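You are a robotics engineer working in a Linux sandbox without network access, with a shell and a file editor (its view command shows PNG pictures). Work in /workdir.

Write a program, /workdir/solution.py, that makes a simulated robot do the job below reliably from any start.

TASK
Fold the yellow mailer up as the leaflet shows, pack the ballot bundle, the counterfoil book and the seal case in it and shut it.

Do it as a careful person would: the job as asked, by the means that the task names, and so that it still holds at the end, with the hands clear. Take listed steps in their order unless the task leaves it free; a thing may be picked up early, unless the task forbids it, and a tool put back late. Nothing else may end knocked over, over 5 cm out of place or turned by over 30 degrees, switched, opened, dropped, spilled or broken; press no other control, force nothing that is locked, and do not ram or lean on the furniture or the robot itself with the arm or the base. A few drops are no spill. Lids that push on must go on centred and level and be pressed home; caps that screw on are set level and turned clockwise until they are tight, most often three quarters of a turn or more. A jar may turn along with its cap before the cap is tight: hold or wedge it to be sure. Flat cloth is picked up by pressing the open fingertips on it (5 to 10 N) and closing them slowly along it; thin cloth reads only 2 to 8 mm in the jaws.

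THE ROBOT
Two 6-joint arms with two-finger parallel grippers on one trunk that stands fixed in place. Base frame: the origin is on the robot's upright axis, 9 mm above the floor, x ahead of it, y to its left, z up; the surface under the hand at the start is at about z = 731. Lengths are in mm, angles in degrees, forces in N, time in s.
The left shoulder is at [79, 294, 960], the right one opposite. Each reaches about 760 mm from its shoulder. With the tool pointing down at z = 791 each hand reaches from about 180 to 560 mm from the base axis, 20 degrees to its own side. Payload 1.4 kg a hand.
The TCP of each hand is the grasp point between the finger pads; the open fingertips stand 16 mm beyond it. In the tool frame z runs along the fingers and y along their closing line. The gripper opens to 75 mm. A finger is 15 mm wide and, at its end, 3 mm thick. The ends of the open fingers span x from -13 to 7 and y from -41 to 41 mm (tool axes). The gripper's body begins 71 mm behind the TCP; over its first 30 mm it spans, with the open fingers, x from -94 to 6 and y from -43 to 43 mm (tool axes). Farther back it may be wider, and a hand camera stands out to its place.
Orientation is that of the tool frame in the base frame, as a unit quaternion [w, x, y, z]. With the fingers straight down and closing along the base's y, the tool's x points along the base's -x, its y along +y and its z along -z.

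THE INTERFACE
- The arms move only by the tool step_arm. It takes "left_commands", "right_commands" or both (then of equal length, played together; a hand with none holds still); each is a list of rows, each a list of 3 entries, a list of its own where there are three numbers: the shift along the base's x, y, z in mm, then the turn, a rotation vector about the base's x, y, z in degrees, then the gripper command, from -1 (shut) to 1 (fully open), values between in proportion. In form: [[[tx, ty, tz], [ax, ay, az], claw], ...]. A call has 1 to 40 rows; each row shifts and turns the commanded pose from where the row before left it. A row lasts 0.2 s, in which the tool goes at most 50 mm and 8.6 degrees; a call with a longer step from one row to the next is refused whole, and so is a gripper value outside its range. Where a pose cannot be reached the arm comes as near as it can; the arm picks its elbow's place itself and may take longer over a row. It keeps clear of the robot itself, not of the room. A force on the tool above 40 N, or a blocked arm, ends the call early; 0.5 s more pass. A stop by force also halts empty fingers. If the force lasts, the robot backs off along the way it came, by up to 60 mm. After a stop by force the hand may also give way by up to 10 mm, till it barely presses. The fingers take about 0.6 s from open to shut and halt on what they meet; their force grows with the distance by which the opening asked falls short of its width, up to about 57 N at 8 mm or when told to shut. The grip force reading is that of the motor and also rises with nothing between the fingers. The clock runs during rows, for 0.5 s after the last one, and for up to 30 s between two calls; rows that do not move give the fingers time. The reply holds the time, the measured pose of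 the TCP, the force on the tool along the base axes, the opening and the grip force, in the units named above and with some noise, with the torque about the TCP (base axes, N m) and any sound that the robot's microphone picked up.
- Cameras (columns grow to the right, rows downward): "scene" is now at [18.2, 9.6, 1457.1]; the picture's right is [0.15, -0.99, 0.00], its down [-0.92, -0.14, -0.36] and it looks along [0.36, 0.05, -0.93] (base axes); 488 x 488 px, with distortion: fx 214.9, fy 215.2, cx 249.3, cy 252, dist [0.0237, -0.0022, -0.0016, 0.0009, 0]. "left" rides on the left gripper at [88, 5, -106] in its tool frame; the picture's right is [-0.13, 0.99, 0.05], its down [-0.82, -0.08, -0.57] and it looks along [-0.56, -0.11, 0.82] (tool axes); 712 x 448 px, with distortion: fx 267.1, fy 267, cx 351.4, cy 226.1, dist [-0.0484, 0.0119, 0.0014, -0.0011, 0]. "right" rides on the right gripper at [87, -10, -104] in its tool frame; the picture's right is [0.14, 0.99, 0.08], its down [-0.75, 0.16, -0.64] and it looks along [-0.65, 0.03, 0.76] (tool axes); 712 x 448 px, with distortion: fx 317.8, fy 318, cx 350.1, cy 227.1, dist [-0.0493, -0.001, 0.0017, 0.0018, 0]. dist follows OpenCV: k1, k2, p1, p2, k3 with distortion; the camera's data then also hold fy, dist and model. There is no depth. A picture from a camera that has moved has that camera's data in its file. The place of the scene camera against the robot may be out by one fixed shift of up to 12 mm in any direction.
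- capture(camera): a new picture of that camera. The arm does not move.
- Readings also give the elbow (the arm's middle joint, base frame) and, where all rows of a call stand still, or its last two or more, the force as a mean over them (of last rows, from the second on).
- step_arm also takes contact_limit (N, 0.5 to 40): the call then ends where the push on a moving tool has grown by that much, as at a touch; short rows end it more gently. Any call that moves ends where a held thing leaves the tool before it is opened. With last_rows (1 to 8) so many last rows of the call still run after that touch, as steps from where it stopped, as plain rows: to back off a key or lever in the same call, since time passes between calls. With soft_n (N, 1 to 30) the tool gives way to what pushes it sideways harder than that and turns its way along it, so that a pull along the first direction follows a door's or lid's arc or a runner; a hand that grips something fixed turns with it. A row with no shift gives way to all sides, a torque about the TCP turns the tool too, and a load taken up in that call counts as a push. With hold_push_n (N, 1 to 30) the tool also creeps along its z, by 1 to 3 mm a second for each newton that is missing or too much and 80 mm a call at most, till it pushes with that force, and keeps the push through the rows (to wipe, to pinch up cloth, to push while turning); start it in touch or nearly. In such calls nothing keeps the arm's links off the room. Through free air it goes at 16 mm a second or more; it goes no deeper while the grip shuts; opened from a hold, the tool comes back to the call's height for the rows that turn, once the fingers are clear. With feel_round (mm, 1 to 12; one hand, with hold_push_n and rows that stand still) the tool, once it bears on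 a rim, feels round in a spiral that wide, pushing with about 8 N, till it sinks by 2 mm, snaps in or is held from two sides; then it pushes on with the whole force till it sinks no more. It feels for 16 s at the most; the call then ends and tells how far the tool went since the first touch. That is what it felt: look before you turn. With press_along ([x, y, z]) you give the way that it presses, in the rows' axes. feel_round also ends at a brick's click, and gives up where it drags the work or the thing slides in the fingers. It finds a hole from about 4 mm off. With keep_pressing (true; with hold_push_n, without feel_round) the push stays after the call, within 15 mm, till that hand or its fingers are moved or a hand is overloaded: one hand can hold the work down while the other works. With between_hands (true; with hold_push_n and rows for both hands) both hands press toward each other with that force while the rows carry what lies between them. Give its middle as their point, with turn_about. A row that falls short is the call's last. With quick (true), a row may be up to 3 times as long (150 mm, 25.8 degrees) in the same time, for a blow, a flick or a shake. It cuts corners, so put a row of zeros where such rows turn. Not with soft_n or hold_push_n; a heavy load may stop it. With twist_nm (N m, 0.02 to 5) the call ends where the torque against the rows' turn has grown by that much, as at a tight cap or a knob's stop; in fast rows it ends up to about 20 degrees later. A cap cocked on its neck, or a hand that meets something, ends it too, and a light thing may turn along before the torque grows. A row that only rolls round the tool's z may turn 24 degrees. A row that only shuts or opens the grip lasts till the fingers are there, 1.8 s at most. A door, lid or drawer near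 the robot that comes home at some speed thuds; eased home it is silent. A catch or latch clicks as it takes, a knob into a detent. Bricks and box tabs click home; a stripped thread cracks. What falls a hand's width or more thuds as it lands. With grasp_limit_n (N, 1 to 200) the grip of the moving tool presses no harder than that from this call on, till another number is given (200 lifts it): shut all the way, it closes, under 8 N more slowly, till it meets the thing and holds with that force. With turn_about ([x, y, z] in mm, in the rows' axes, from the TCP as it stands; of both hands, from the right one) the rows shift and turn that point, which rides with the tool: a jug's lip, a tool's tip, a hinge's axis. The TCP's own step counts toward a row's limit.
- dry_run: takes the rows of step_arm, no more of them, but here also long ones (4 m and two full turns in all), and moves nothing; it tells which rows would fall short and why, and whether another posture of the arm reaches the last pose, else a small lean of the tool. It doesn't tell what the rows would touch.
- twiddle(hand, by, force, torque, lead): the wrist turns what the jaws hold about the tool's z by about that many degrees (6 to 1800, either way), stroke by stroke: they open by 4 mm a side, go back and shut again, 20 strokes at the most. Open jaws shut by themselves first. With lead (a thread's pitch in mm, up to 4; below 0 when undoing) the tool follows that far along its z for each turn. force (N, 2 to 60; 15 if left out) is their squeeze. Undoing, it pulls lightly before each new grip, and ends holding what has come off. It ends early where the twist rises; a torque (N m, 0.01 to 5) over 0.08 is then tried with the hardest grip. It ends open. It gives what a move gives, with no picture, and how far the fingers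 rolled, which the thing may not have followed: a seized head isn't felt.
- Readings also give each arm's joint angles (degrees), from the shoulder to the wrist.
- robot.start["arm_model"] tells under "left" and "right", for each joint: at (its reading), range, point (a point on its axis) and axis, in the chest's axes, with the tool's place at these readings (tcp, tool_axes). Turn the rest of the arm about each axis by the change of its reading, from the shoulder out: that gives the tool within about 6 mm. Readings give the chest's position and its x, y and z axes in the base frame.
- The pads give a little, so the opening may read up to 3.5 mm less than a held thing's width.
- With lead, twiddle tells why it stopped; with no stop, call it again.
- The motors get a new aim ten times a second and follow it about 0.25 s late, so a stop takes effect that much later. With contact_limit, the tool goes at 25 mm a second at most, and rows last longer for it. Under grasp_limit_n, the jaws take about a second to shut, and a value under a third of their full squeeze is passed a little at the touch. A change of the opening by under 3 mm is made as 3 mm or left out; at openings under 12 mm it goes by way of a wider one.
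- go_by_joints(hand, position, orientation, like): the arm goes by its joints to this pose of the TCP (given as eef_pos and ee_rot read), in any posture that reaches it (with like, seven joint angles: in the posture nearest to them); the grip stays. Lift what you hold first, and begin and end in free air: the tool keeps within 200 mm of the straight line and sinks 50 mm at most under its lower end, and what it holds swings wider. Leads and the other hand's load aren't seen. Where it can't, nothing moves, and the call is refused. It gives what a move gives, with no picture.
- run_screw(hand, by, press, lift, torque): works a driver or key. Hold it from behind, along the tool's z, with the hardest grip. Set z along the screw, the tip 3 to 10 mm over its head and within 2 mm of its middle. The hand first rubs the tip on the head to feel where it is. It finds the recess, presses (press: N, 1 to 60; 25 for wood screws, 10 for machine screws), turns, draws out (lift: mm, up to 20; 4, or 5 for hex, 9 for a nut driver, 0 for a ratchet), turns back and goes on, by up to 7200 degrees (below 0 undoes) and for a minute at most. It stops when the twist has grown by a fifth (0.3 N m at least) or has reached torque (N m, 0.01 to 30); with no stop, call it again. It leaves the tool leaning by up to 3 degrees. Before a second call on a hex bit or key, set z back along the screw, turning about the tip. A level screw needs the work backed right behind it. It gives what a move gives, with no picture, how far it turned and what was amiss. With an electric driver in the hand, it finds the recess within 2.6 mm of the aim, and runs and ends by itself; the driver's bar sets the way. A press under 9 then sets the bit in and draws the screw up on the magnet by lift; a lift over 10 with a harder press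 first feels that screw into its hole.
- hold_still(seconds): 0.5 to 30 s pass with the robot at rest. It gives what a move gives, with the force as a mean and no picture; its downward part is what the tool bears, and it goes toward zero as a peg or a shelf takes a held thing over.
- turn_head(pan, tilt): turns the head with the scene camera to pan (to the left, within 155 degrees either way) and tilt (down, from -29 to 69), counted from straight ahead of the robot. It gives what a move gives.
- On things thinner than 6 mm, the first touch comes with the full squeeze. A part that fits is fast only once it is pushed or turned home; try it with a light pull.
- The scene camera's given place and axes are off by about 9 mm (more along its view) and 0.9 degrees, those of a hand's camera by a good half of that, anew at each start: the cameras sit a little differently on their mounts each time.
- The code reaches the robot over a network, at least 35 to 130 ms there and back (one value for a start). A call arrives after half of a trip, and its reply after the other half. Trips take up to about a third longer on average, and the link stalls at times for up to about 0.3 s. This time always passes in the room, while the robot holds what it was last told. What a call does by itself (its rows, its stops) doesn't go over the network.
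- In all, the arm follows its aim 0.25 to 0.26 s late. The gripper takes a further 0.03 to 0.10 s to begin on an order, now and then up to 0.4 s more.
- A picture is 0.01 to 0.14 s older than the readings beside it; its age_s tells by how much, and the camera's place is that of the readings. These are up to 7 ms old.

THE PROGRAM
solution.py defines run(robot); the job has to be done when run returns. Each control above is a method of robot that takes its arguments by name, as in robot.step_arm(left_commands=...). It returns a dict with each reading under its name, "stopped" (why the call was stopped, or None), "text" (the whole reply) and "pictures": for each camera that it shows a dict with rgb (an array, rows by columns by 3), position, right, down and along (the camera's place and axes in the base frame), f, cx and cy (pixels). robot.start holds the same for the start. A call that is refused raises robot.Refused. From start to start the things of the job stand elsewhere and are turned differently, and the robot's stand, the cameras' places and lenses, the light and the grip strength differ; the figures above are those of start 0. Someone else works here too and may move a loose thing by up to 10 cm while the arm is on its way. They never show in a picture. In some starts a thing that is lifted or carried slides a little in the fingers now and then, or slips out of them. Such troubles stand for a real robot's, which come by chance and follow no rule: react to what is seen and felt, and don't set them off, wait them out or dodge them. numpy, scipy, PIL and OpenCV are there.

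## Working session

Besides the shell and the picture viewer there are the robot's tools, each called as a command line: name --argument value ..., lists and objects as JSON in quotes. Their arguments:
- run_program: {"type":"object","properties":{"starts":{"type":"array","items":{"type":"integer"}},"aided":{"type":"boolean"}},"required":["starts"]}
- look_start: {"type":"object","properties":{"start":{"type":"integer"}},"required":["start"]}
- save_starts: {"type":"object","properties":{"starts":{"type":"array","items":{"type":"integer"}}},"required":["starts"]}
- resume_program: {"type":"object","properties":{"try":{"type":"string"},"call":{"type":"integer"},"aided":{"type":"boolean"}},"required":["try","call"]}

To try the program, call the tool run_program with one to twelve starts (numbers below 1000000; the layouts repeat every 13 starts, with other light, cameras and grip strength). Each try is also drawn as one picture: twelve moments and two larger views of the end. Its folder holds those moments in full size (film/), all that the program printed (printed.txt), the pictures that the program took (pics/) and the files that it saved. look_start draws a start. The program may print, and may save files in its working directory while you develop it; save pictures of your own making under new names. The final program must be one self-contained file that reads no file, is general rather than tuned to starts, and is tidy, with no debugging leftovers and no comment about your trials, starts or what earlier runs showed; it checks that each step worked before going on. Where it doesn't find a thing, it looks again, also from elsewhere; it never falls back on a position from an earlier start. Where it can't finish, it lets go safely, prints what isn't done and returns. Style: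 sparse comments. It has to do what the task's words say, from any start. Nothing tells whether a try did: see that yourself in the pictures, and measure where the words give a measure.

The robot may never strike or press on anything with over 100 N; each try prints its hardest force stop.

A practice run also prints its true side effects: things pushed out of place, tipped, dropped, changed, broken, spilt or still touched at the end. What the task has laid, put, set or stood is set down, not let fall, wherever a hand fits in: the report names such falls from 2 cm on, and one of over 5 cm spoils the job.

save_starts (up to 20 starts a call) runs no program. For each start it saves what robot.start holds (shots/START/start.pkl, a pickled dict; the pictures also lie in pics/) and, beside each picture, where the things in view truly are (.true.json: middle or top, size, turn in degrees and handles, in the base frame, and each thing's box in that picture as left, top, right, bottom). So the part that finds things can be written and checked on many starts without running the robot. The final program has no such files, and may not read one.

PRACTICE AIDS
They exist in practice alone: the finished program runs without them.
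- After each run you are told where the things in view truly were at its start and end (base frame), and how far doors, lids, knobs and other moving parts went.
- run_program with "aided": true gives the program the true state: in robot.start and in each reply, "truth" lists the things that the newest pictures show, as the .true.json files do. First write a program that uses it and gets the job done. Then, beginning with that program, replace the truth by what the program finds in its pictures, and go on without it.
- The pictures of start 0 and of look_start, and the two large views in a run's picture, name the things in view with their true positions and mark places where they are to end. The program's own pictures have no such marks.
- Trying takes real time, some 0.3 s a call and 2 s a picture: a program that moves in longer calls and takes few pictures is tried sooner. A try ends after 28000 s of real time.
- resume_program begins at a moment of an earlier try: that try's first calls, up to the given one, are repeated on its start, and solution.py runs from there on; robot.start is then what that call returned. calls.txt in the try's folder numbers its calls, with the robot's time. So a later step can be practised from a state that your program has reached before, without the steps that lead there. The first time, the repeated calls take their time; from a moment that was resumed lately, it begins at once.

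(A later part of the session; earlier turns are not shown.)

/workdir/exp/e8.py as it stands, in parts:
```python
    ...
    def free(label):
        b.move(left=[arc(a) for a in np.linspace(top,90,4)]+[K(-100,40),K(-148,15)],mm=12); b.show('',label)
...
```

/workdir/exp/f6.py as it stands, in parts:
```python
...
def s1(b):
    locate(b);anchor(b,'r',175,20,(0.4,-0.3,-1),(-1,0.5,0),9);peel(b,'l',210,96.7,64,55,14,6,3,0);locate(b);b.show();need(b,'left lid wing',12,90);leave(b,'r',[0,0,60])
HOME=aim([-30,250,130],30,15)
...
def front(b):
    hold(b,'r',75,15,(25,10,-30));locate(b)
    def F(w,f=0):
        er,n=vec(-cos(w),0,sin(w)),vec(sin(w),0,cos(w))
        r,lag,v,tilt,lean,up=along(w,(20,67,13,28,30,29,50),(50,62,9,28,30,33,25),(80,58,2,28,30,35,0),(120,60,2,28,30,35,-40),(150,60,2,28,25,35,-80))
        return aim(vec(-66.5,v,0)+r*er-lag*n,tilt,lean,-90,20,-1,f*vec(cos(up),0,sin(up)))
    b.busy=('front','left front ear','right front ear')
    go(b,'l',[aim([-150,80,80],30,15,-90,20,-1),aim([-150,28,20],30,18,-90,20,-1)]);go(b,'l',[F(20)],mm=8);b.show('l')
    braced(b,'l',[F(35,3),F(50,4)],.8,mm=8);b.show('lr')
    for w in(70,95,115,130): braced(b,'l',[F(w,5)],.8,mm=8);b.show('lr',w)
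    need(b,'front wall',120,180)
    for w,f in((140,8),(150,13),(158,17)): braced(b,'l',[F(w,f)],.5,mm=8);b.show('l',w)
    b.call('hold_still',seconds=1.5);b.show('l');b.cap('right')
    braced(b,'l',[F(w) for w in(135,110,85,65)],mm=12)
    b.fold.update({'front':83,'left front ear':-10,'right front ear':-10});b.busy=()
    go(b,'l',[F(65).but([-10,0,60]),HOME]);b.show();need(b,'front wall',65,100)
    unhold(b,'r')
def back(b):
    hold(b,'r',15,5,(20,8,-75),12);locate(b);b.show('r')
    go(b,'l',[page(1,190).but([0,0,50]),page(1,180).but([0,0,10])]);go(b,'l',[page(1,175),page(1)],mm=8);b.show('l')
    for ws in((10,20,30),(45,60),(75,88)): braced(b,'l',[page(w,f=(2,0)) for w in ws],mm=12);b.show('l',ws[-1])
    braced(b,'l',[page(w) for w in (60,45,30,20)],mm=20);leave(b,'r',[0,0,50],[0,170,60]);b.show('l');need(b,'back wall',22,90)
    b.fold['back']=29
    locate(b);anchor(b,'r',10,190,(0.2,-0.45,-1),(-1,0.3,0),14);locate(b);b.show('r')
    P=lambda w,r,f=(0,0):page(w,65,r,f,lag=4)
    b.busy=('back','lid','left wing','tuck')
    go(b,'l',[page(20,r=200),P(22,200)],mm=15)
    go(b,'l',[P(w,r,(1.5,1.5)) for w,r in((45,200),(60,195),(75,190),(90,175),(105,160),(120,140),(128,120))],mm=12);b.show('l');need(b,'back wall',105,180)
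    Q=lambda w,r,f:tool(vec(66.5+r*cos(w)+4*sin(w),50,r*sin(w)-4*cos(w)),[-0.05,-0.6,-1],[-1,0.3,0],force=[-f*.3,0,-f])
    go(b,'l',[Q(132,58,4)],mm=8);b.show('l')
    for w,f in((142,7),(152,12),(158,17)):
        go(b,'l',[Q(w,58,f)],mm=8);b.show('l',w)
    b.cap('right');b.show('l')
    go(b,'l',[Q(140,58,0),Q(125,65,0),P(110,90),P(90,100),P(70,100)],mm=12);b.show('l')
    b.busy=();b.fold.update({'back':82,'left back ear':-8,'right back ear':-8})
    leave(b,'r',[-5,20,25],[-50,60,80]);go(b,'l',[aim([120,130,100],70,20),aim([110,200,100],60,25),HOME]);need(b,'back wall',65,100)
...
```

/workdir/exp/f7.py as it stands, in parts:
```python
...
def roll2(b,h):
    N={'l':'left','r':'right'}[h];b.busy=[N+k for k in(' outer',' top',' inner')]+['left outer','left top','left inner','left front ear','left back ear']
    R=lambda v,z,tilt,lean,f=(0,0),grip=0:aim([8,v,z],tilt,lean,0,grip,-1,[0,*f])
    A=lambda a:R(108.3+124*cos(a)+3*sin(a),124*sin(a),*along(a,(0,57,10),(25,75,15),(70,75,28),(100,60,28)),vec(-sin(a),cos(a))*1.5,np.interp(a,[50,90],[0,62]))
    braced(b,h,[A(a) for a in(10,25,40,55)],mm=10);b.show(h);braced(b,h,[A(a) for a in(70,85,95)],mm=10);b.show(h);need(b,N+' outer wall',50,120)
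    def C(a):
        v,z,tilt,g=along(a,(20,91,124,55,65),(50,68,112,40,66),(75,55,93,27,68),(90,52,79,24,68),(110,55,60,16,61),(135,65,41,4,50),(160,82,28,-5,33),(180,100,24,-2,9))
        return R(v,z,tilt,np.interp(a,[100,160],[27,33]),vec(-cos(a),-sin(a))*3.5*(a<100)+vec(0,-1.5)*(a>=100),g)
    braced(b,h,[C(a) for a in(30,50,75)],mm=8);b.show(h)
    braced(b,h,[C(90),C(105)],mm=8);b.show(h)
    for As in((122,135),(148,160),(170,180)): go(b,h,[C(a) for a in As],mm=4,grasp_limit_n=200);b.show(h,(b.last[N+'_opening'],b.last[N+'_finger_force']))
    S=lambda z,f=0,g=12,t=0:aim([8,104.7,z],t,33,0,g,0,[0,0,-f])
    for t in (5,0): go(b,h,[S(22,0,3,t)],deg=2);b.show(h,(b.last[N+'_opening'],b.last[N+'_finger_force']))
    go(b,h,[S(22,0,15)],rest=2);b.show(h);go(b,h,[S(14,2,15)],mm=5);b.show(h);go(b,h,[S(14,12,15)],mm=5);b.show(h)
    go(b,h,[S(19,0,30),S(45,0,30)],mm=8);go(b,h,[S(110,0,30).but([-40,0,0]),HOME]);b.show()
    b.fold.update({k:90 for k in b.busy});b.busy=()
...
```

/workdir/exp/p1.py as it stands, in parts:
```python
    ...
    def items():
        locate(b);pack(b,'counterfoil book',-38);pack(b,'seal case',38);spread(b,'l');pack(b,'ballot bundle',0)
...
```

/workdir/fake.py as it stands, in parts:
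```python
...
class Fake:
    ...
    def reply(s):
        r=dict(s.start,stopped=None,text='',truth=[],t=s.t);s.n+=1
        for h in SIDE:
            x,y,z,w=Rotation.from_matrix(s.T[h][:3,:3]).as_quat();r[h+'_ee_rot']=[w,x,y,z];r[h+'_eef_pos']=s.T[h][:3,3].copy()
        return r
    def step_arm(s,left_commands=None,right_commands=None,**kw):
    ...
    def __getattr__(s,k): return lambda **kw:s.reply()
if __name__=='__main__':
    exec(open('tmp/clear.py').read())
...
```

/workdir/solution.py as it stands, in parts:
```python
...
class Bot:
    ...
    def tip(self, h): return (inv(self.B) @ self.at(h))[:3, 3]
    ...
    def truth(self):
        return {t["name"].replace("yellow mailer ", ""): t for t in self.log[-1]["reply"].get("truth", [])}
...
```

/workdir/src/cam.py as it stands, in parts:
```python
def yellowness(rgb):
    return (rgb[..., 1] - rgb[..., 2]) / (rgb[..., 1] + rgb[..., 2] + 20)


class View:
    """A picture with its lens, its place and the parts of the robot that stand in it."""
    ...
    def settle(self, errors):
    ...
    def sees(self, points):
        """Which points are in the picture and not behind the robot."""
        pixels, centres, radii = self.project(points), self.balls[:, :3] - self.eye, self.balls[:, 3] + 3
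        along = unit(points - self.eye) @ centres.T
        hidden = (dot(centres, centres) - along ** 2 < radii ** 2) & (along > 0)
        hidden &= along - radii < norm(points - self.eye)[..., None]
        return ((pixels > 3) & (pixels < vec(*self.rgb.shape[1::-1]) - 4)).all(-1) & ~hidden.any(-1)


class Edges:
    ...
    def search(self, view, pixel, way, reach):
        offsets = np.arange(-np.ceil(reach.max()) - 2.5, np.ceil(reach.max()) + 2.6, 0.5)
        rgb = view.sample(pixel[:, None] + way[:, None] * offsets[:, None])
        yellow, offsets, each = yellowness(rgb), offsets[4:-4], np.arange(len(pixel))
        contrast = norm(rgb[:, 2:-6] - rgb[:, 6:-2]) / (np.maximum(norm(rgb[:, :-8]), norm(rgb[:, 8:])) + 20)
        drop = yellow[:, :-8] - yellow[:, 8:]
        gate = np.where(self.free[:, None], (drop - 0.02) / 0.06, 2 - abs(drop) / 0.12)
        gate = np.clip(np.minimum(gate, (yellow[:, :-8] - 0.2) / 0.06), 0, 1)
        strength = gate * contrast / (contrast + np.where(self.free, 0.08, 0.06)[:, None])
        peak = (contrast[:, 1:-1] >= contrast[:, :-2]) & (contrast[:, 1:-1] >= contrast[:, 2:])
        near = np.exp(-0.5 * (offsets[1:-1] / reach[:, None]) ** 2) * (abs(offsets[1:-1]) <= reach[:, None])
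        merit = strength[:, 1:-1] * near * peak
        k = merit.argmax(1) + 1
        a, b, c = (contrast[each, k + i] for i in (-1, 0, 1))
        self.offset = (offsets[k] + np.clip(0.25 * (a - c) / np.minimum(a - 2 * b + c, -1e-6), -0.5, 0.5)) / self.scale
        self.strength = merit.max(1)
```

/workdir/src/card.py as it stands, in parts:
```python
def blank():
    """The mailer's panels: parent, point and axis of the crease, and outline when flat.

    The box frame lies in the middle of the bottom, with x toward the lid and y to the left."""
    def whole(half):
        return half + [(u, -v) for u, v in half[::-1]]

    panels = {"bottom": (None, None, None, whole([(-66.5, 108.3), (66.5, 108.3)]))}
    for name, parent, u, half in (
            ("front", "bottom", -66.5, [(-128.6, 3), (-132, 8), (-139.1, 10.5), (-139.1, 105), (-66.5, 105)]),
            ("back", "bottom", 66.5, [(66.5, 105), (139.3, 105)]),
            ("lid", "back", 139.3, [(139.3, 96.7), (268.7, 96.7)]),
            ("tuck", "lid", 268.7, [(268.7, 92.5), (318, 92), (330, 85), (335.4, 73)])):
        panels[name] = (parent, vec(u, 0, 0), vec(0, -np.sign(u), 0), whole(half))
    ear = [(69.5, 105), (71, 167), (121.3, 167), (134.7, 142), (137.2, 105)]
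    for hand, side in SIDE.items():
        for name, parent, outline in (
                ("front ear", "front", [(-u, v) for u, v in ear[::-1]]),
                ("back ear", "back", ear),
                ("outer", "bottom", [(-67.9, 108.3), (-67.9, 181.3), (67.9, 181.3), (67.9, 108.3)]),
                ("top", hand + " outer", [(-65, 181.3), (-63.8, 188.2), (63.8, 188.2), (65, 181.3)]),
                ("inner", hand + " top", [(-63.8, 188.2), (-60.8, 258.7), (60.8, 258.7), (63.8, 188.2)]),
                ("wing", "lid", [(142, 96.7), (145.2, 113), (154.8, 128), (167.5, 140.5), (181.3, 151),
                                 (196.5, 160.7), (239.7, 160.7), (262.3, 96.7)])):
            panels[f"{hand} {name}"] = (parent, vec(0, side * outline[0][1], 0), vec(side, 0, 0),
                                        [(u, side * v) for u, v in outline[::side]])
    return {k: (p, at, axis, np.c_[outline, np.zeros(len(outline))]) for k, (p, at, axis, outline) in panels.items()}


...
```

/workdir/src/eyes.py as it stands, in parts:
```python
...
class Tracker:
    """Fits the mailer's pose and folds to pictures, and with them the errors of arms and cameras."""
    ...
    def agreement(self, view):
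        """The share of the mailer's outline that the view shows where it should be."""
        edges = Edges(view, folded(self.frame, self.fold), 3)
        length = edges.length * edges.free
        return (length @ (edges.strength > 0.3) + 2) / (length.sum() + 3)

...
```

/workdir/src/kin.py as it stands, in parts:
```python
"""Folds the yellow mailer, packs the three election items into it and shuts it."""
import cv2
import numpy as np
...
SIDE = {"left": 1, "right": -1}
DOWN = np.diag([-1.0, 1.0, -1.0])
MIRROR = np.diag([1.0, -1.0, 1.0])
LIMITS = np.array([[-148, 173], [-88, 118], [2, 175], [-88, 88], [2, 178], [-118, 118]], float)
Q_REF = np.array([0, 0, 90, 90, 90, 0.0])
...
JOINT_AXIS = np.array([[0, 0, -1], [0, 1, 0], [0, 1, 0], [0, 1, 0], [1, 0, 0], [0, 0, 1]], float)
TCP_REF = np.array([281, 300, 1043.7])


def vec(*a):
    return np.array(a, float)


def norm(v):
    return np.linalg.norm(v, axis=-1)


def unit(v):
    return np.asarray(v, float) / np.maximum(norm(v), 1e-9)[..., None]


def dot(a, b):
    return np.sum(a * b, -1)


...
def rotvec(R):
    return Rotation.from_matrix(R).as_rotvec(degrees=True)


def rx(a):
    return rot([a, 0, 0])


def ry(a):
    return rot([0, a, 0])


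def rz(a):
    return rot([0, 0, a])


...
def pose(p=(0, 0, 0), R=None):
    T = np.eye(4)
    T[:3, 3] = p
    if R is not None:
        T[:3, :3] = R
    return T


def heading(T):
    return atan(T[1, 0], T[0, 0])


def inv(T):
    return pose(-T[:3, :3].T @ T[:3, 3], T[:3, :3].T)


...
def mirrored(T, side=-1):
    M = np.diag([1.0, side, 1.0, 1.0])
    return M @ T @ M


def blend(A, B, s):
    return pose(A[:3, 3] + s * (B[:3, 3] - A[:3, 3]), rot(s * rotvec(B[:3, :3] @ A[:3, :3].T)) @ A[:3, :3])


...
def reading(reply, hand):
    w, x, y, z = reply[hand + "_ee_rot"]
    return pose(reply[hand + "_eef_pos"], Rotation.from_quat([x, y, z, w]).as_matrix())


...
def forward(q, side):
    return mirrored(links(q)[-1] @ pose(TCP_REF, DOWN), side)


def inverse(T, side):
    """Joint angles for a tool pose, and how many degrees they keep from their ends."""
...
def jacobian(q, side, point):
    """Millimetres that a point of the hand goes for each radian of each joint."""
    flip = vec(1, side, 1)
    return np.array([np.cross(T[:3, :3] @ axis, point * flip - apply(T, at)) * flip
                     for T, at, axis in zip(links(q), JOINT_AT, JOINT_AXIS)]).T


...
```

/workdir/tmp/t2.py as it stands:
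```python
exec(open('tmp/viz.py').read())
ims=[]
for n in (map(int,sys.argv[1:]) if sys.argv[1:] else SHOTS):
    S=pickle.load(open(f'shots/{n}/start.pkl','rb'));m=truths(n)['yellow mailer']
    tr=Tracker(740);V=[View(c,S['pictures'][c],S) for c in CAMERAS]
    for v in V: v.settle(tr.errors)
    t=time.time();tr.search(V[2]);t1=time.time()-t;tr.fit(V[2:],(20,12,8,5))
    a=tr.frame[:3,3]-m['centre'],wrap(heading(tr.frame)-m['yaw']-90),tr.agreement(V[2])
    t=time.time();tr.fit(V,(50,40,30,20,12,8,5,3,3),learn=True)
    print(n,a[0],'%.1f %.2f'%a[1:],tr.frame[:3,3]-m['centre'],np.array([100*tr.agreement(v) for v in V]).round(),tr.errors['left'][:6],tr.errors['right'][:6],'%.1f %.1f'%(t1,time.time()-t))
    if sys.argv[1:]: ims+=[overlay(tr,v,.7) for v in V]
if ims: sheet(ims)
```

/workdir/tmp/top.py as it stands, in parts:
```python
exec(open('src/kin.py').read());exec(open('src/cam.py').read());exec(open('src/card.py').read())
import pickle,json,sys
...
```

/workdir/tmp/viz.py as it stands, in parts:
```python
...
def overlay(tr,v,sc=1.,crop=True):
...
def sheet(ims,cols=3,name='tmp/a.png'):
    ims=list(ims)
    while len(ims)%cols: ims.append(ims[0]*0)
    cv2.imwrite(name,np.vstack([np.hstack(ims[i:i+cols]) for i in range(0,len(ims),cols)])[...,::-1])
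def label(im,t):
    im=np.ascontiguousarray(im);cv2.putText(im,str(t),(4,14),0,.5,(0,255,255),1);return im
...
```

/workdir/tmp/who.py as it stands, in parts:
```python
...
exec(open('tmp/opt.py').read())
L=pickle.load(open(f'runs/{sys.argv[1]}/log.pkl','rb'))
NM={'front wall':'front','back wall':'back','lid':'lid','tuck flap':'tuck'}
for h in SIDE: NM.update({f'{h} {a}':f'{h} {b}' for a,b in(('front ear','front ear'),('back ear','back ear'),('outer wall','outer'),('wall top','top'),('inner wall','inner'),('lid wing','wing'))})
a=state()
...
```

View /workdir/tmp/a.png

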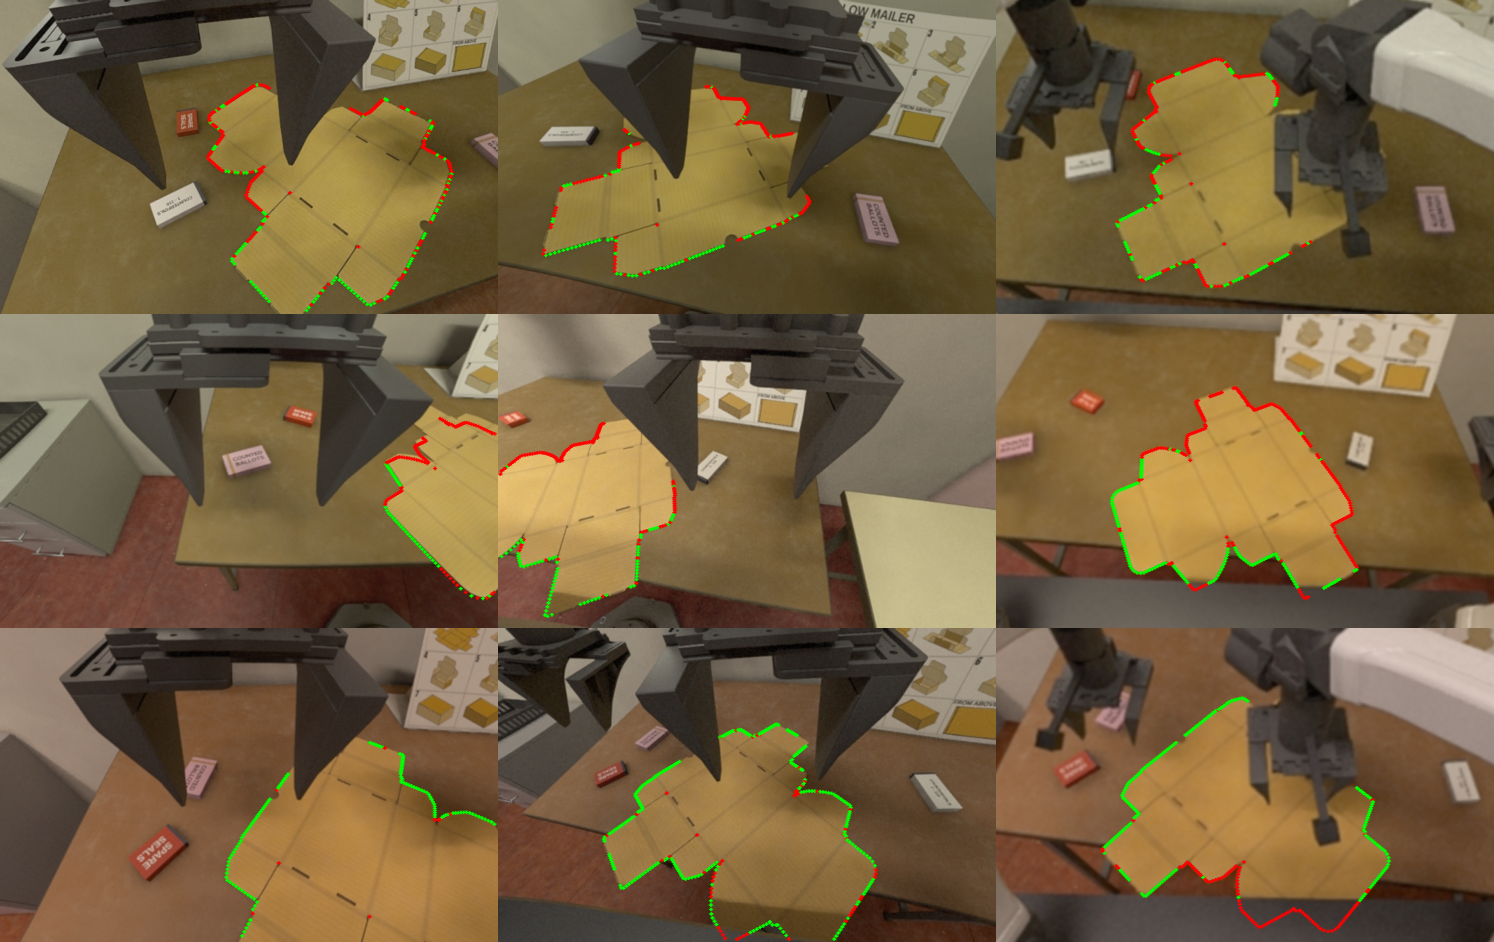

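```bash
cd /workdir && python3 - <<'E'
s=open('src/cam.py').read()
s=s.replace('''        return ((pixels > 3) & (pixels < vec(*self.rgb.shape[1::-1]) - 4)).all(-1) & ~hidden.any(-1)
''','''        past_trunk = np.cross(points - self.eye, TRUNK_EDGE - self.eye)[..., 1] > 0
        return ((pixels > 3) & (pixels < vec(*self.rgb.shape[1::-1]) - 4)).all(-1) & ~hidden.any(-1) & (
            past_trunk | (self.eye[0] > TRUNK_EDGE[0]))
''')
s=s.replace('''        yellow, offsets, each = yellowness(rgb), offsets[4:-4], np.arange(len(pixel))
        contrast = norm(rgb[:, 2:-6] - rgb[:, 6:-2]) / (np.maximum(norm(rgb[:, :-8]), norm(rgb[:, 8:])) + 20)
        drop = yellow[:, :-8] - yellow[:, 8:]
        gate = np.where(self.free[:, None], (drop - 0.02) / 0.06, 2 - abs(drop) / 0.12)
        gate = np.clip(np.minimum(gate, (yellow[:, :-8] - 0.2) / 0.06), 0, 1)
''','''        inner, outer, offsets, each = rgb[:, :-8], rgb[:, 8:], offsets[4:-4], np.arange(len(pixel))
        contrast = norm(rgb[:, 2:-6] - rgb[:, 6:-2]) / (np.maximum(norm(inner), norm(outer)) + 20)
        drop = yellowness(inner) - yellowness(outer) * np.minimum((norm(outer) + 20) / (norm(inner) + 20), 1)
        gate = np.where(self.free[:, None], drop - 0.02, yellowness(outer) - 0.17)
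        gate = np.clip(np.minimum(gate, yellowness(inner) - 0.2) / 0.06, 0, 1)
''')
open('src/cam.py','w').write(s)
s=open('src/kin.py').read()
s=s.replace('''TCP_REF = np.array([281, 300, 1043.7])
''','''TCP_REF = np.array([281, 300, 1043.7])
TRUNK_EDGE = np.array([163, 0, 850.0])
''').replace('MIRROR = np.diag([1.0, -1.0, 1.0])\n','')
open('src/kin.py','w').write(s)
E
python3 tmp/t2.py | awk '{print}' | cut -c1-90 | sed -n '7p;11,12p;20,24p;29,33p'
cat > tmp/t3.py <<'E'
exec(open('tmp/viz.py').read())
TN={'front':'front wall','back':'back wall','lid':'lid','tuck':'tuck flap'}
for h in SIDE: TN.update({f'{h} {a}':f'{h} {b}' for a,b in(('front ear','front ear'),('back ear','back ear'),('outer','outer wall'),('top','wall top'),('inner','inner wall'),('wing','lid wing'))})
ims=[];last={}
for run in sys.argv[1:]:
    L=pickle.load(open(glob.glob(f'runs/{run}*')[0]+'/log.pkl','rb'))
    for i,e in enumerate(L):
        last.update({t['name'].replace('yellow mailer ',''):t for t in e['reply'].get('truth',[])})
        if e['call']!='capture': continue
        c,p=list(e['reply']['pictures'].items())[0]
        tr=Tracker(731.2);tr.errors['left']=vec(.36,.46,.19,-.75,1.59,.92,9.14,2.31,-8.85,-.27,.34,.1);tr.errors['right']=vec(-.33,1.52,-1.83,1.78,1.67,1.71,-2.88,4.59,2.77,.09,.01,-.1)
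        if c=='scene':
            S=pickle.load(open('shots/0/start.pkl','rb'));v=View(c,S['pictures'][c],S);v.settle(tr.errors);tr.frame=pose([376.4,-17.4,732.7],rz(-7.6))
            V=[View(k,S['pictures'][k],S) for k in CAMERAS];[k.settle(tr.errors) for k in V];tr.known[:24,:24]*=1e4;tr.known[36,36]=1e4;tr.fit(V,(20,12,8,5,3),learn=True)
        m=last['yellow mailer'];F=tr.frame=pose([*m['centre'][:2],732.7],rz(m['yaw']+90))
        tf={k:last.get(n,{}).get('now',0.) for k,n in TN.items()};tr.fold=dict(tf)
        v=View(c,p,e['last']);v.settle(tr.errors);tr.fit([v],(12,8,5,3,3))
        print(run,i,c,tr.frame[:3,3]-F[:3,3],'%.1f %.2f'%(heading(inv(F)@tr.frame),tr.agreement(v)),{k:round(tr.fold[k]-tf[k]) for k in tf if abs(tr.fold[k]-tf[k])>2})
        ims.append(label(overlay(tr,v,.7),(run,i)))
sheet(ims[-12:])
E
python3 tmp/t3.py 044 045 054
```

```text
6 [-4.3  3.7 -9.5] 0.7 0.92 [-5.6 -1.2  3. ] [ 99. 100.  99.] [-0.3  0.1  0.4 -1.3  1.3  1
10 [29.  16.4 -0.5] 1.0 0.64 [8.3 2.  9.8] [99. 99. 97.] [ 1.1  0.1  0.1 -1.   0.6 -2.5] [
11 [26.5  4.4  3.5] -0.1 0.58 [ 3.8 -3.5  8.5] [99. 99. 98.] [ 0.4 -1.3 -0.5 -2.2  0.9 -1.
19 [  6.7 -21.3  -2.5] 1.1 0.71 [2.9 1.2 2.7] [ 99. 100.  97.] [ 0.8 -0.9 -0.1  0.1  1.7  
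20 [-10.2  15.8   4.5] -0.0 0.95 [-3.8 -1.8  3.6] [100. 100.  99.] [-1.3  0.   0.3  0.8 -1
21 [16.9  0.5 -1.5] -0.4 0.97 [5.5 2.6 3.4] [100.  99.  98.] [ 0.5  0.2 -0.2 -0.6  1.4 -1.
22 [ 2.  16.9 -3.5] -0.2 0.98 [-3.5  5.   0.5] [ 99. 100.  99.] [-0.3  0.1  0.1  1.1  3.4 
23 [9.3 7.3 8.5] -0.3 0.88 [ 7.9 -3.1  3.3] [99. 96. 97.] [ 1.2  0.3 -0.5 -1.8  1.4 -3. ] 
36 [ 9.7 22.6 -9.5] 0.7 0.79 [0.8 2.7 6.3] [99. 98. 99.] [ 1.  -0.1  0.  -0.7  0.8 -3.1] [
37 [10.2 10.8  9.5] -0.8 0.95 [ 4.3  6.  10. ] [100.  99.  96.] [ 0.7 -0.8 -0.3 -2.4  0.5 
38 [ 7.6  4.6 -0.5] -0.3 0.98 [ 0.9 -1.3  3.5] [ 96. 100.  99.] [-0.4  0.1 -0.3 -1.3  0.2 
48 [11.5 -3.7 -7.5] -2.0 0.51 [-2.   3.9  9.2] [97. 98. 99.] [ 0.6  0.3 -0.1  0.7  2.6  0.
49 [3.5 5.7 3.5] -0.1 0.84 [6.3 1.1 7.6] [99. 95. 97.] [ 0.6 -0.4 -0.4 -0.4  1.9 -3.5] [ 0
044 51 right [-0.2  2.8 -0. ] -0.4 0.97 {}
044 81 right [ 1.4 -0.3 -0. ] 0.6 0.96 {}
044 89 left [0. 0. 0.] -0.0 0.03 {}
044 90 right [ 1.5  0.6 -0. ] 0.3 0.99 {}
044 91 scene [-0.7 -2.2 -0. ] 0.1 0.98 {}
045 85 right [ 2.  -3.7 -0. ] -0.3 0.76 {'right front ear': 2}
045 125 left [ 3.   2.9 -0. ] 0.1 0.99 {}
045 126 right [ 0.   7.3 -0. ] -0.6 0.99 {}
045 133 left [ 1.8 -1.2 -0. ] -0.2 0.99 {}
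045 134 right [-2.6  6.7 -0. ] -0.1 0.95 {}
054 149 left [ 0.8 -0.6  0. ] 0.3 0.90 {}
054 150 right [ 0.4 -3.5  0. ] -0.6 0.99 {}
054 152 left [-0.1  1.4 -0. ] -0.7 0.97 {}
054 153 scene [-1.5 -2.5 -0. ] -0.8 0.99 {}
```

View /workdir/tmp/a.png

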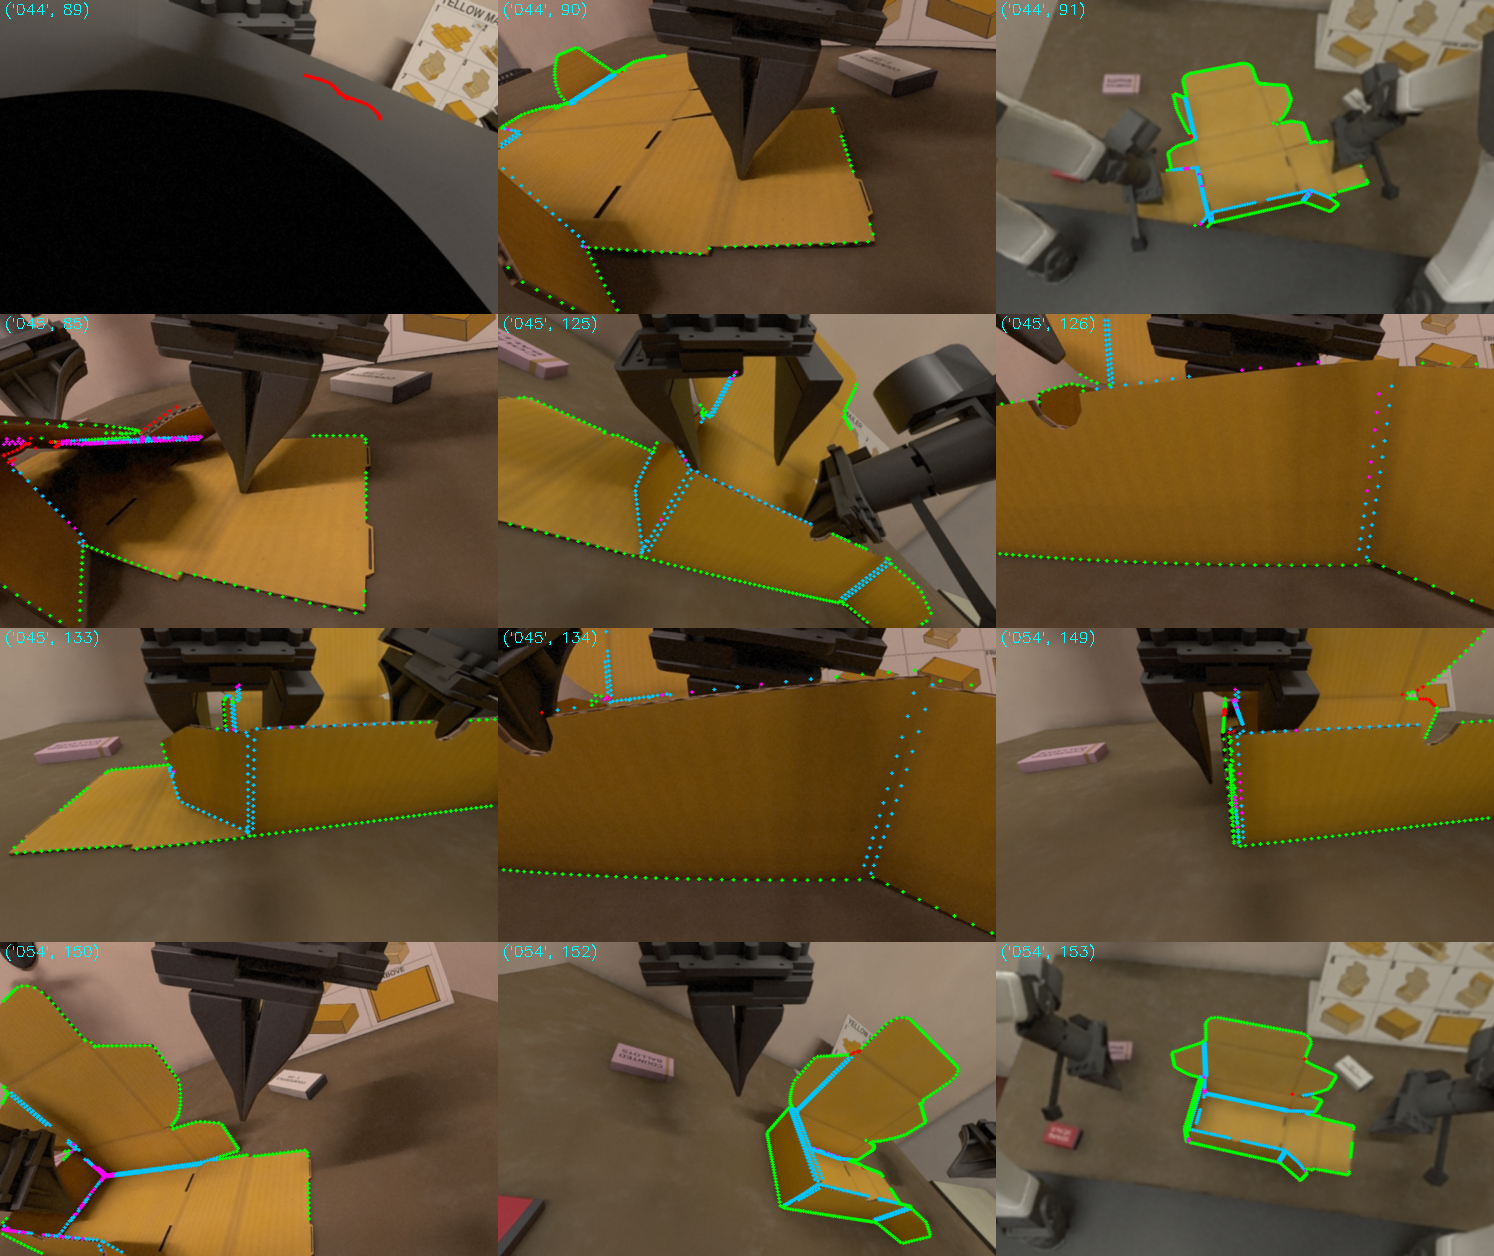

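```bash
cd /workdir && cat > src/arms.py <<'E'


OTHER = {"left": "right", "right": "left"}
TIP = vec(-1, 0, 15.5)
JOINT_LAG = vec(0.25, 0.9, 0.55, 0.3, 0.37, 0.35)
JOINT_STIFFNESS = vec(80, 80, 80, 10, 10, 10)


class Trouble(Exception):
    """A step cannot go on as planned."""


class Aim:
    """Pose of the point between the fingertips, the opening, and the force to put on what they touch."""

    def __init__(self, T, grip=0.0, force=(0, 0, 0)):
        self.T, self.tip, self.grip, self.force = T, T[:3, 3], grip, np.asarray(force, float)

    def within(self, frame):
        return Aim(frame @ self.T, self.grip, frame[:3, :3] @ self.force)

    def of(self, hand):
        return Aim(mirrored(self.T, SIDE[hand]), self.grip, self.force * [1, SIDE[hand], 1])

    def but(self, shift=(0, 0, 0), grip=None, force=(0, 0, 0)):
        return Aim(pose(shift) @ self.T, self.grip if grip is None else grip, force)

    def toward(self, goal, s):
        return Aim(blend(self.T, goal.T, s), self.grip + s * (goal.grip - self.grip),
                   self.force + s * (goal.force - self.force))

    def joints(self, hand):
        return inverse(self.T @ pose(-TIP), SIDE[hand])


def aim(tip, tilt=0, lean=0, spin=0, grip=0.0, finger=0, force=(0, 0, 0)):
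    """An aim for the left hand, tilted outward and leant toward the robot; finger puts one fingertip at tip."""
    R = rx(-tilt) @ ry(-lean) @ rz(spin) @ DOWN
    return Aim(pose(tip - R[:, 1] * finger * grip / 2, R), grip, force)


def pointing(tip, way, camera=(-1, 0, 0), force=(0, 0, 0)):
    z = unit(way)
    x = unit(camera - np.dot(camera, z) * z)
    return Aim(pose(tip, np.array([x, np.cross(z, x), z]).T), 0.0, force)


class Arms:
    """Leads the fingertips through aims, making up for the joints' offsets, lag and softness."""

    def __init__(self, robot, tracker):
        self.robot, self.tracker, self.reply, self.clicks = robot, tracker, robot.start, 0
        self.trend = {hand: np.zeros(6) for hand in SIDE}
        self.take_stock()

    def take_stock(self):
        self.command = {hand: reading(self.reply, hand) for hand in SIDE}
        self.aim = {hand: Aim(self.at(hand), np.clip(self.opening(hand), 0, 75)) for hand in SIDE}

    def opening(self, hand):
        return self.reply[hand + "_opening"]

    def at(self, hand):
        q = inverse(reading(self.reply, hand), SIDE[hand])[0] + self.tracker.errors[hand][:6]
        return forward(q, SIDE[hand]) @ pose(TIP)

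    def rows(self, paths, mm, deg, rest):
        steps = {hand: [self.aim[hand]] for hand in paths}
        for goals in zip(*paths.values()):
            legs = [(steps[hand], steps[hand][-1], goal) for hand, goal in zip(paths, goals)]
            count = max(max(norm(b.tip - a.tip) / mm, norm(rotvec(b.T[:3, :3] @ a.T[:3, :3].T)) / deg,
                            norm(b.force - a.force) / 2, abs(b.grip - a.grip) / 25, 1) for _, a, b in legs)
            for path, a, b in legs:
                path += [a.toward(b, s) for s in np.linspace(0, 1, int(np.ceil(count)) + 1)[1:]]
        return {hand: path + path[-1:] * rest for hand, path in steps.items()}

    def commands(self, hand, path):
        """The pose to command for each aim, and how far beyond the aim it lies."""
        poses = [self.command[hand]]
        strain = [norm(poses[0][:3, 3] - self.reply[hand + "_eef_pos"])]
        joints = [step.joints(hand)[0] for step in path]
        for before, q, step in zip(joints, joints[1:], path[1:]):
            J = jacobian(q, SIDE[hand], step.tip)
            give = J.T @ step.force / 1000 / JOINT_STIFFNESS
            give /= max(1, norm(J @ give) / 80)
            self.trend[hand] = np.clip(self.trend[hand] + (q - before) / 0.25, -1, 1)
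            lead = JOINT_LAG * self.trend[hand] + np.degrees(give)
            poses.append(forward(q - self.tracker.errors[hand][:6] + lead, SIDE[hand]))
            strain.append(norm(J @ give))
        return poses, strain

    def move(self, paths, mm=30, deg=6, rest=0, **options):
        steps = self.rows(paths, mm, deg, rest)
        total = max(map(len, steps.values())) - 1
        poses, strain = {hand: [self.command[hand]] * (total + 1) for hand in SIDE}, {}
        for hand in SIDE:
            if hand in paths:
                poses[hand], strain[hand] = self.commands(hand, steps[hand])
            else:
                steps[hand] = [self.aim[hand]] * (total + 1)
        moving, end = list(paths), 0
        for _ in range(total + 5):
            # The robot takes a quickly growing strain for a blocked arm, so it is built up over several calls.
            begin, end = end, end + 1
            while end < min(begin + 40, total) and all(s[end + 1] < max(42, s[begin] + 20) for s in strain.values()):
                end += 1
            rows = {}
            for hand in moving:
                way = [self.command[hand]] + poses[hand][begin + 1:end + 1]
                rows[hand + "_commands"] = [
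                    [(B[:3, 3] - A[:3, 3]).tolist(), rotvec(B[:3, :3] @ A[:3, :3].T).tolist(), step.grip / 37.5 - 1]
                    for A, B, step in zip(way, way[1:], steps[hand][begin + 1:])]
            self.reply = self.robot.step_arm(quick=True, **rows, **options)
            text, moving, options = self.reply["text"], list(paths), {}
            self.clicks += sum(line.count("click") for line in text.splitlines() if line.startswith("heard"))
            if self.reply["stopped"] or "out of reach" in text:
                self.take_stock()
                row = re.search(r"stopped in row (\d+).*left the tool", text)
                if not row:
                    raise Trouble(self.reply["stopped"] or "a pose is out of reach")
                moving, end = list(SIDE), begin + int(row[1]) - 1
                continue
            self.command = {hand: poses[hand][end] for hand in SIDE}
            self.aim = {hand: steps[hand][end] for hand in SIDE}
            if end == total:
                return
        raise Trouble("the move keeps being stopped")
E
sed -i 's/^import cv2$/import re\n\nimport cv2/' src/kin.py
cat > src/dev.py <<'E'


# ---- development only ----
import pickle, time, sys, glob, copy, traceback
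np.set_printoptions(precision=1, suppress=True, linewidth=200)
_out = []
def say(*a): _out.append(" ".join(f'{x:.1f}' if isinstance(x, float) else str(x) for x in a))
TN={'front':'front wall','back':'back wall','lid':'lid','tuck':'tuck flap'}
for _h in SIDE: TN.update({f'{_h} {a}':f'{_h} {b}' for a,b in(('front ear','front ear'),('back ear','back ear'),('outer','outer wall'),('top','wall top'),('inner','inner wall'),('wing','lid wing'))})
def short(n): return n if n in('lid','tuck') else ''.join(w[0] for w in n.split())
class Spy:
    def __init__(s, robot):
        s.robot, s.start, s.Refused = robot, robot.start, robot.Refused
        s.log = []; s.last = robot.start; s.truth = {}; s.base = 0; s.note('start', {}, robot.start)
    def note(s, name, kw, r):
        if 'left_eef_pos' in r: s.last = {k: v for k, v in r.items() if k not in ('pictures', 'truth')}
        s.now = {t['name'].replace('yellow mailer ', ''): t for t in r.get('truth', [])}; s.truth.update(s.now)
        s.log.append(dict(call=name, kw=kw, reply=r, last=s.last, n=s.base + len(s.log)))
        extra = [l for l in r['text'].split('\n') if l and not l.startswith(('t:', 'left_', 'right_', 'chest', 'head pan', 'left joints allow', 'right joints allow', 'stops so', 'taken'))]
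        if extra and name != 'start': say('  >>', s.n, extra)
    @property
    def n(s): return s.base + len(s.log) - 1
    def __getattr__(s, name):
        def f(**kw):
            r = getattr(s.robot, name)(**kw); s.note(name, kw, r); return r
        return f
    def save(s):
        pickle.dump(s.log, open('log.pkl', 'wb')); open('out.txt', 'w').write('\n'.join(_out) + '\n')
E
cat > exp/c1.py <<'E'
def run(robot):
    spy=Spy(robot)
    try:
        tr=Tracker(740);A=Arms(spy,tr)
        both=lambda *a,**k:A.move({h:[x.within(pose([0,0,741])).of(h) for x in a] for h in SIDE},**k)
        cap=lambda c:spy.capture(camera=c)
        both(aim([300,480,240],0,0,0,75));A.reply=spy.turn_head(pan=0,tilt=62);cap('scene')
        for a in(([370,230,150],30,15,0),([330,130,130],10,10,-30),([360,150,90],30,25,-90),([470,160,70],55,5,-35),([420,170,110],60,20,0),([420,190,140],55,-3,88),([330,170,70],40,10,80),([400,120,70],0,30,0),([520,170,70],20,15,0),([370,230,150],30,15,0)):
            both(aim(*a,75),rest=1);cap('left');cap('right')
        cap('scene')
    except Exception: say(traceback.format_exc())
    spy.save()
E
cat > mk.sh <<'E'
#!/bin/bash
cat src/kin.py src/card.py src/cam.py src/eyes.py src/arms.py "$@" > solution.py && python3 -m py_compile solution.py
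E
./mk.sh src/dev.py exp/c1.py && python3 - <<'E'
s=open('fake.py').read()
s=s[:s.index("if __name__")]
exec(s)
FROM=0
for n in (0,2,10):
    Spy.save=lambda s:None
    run(Fake(n));print(_out)
E
df -h /workdir | tail -1; du -sh runs
```

```text
[]
[]
[]
/dev/vda        252G  2.2G   79G   3% /
675M	runs
```

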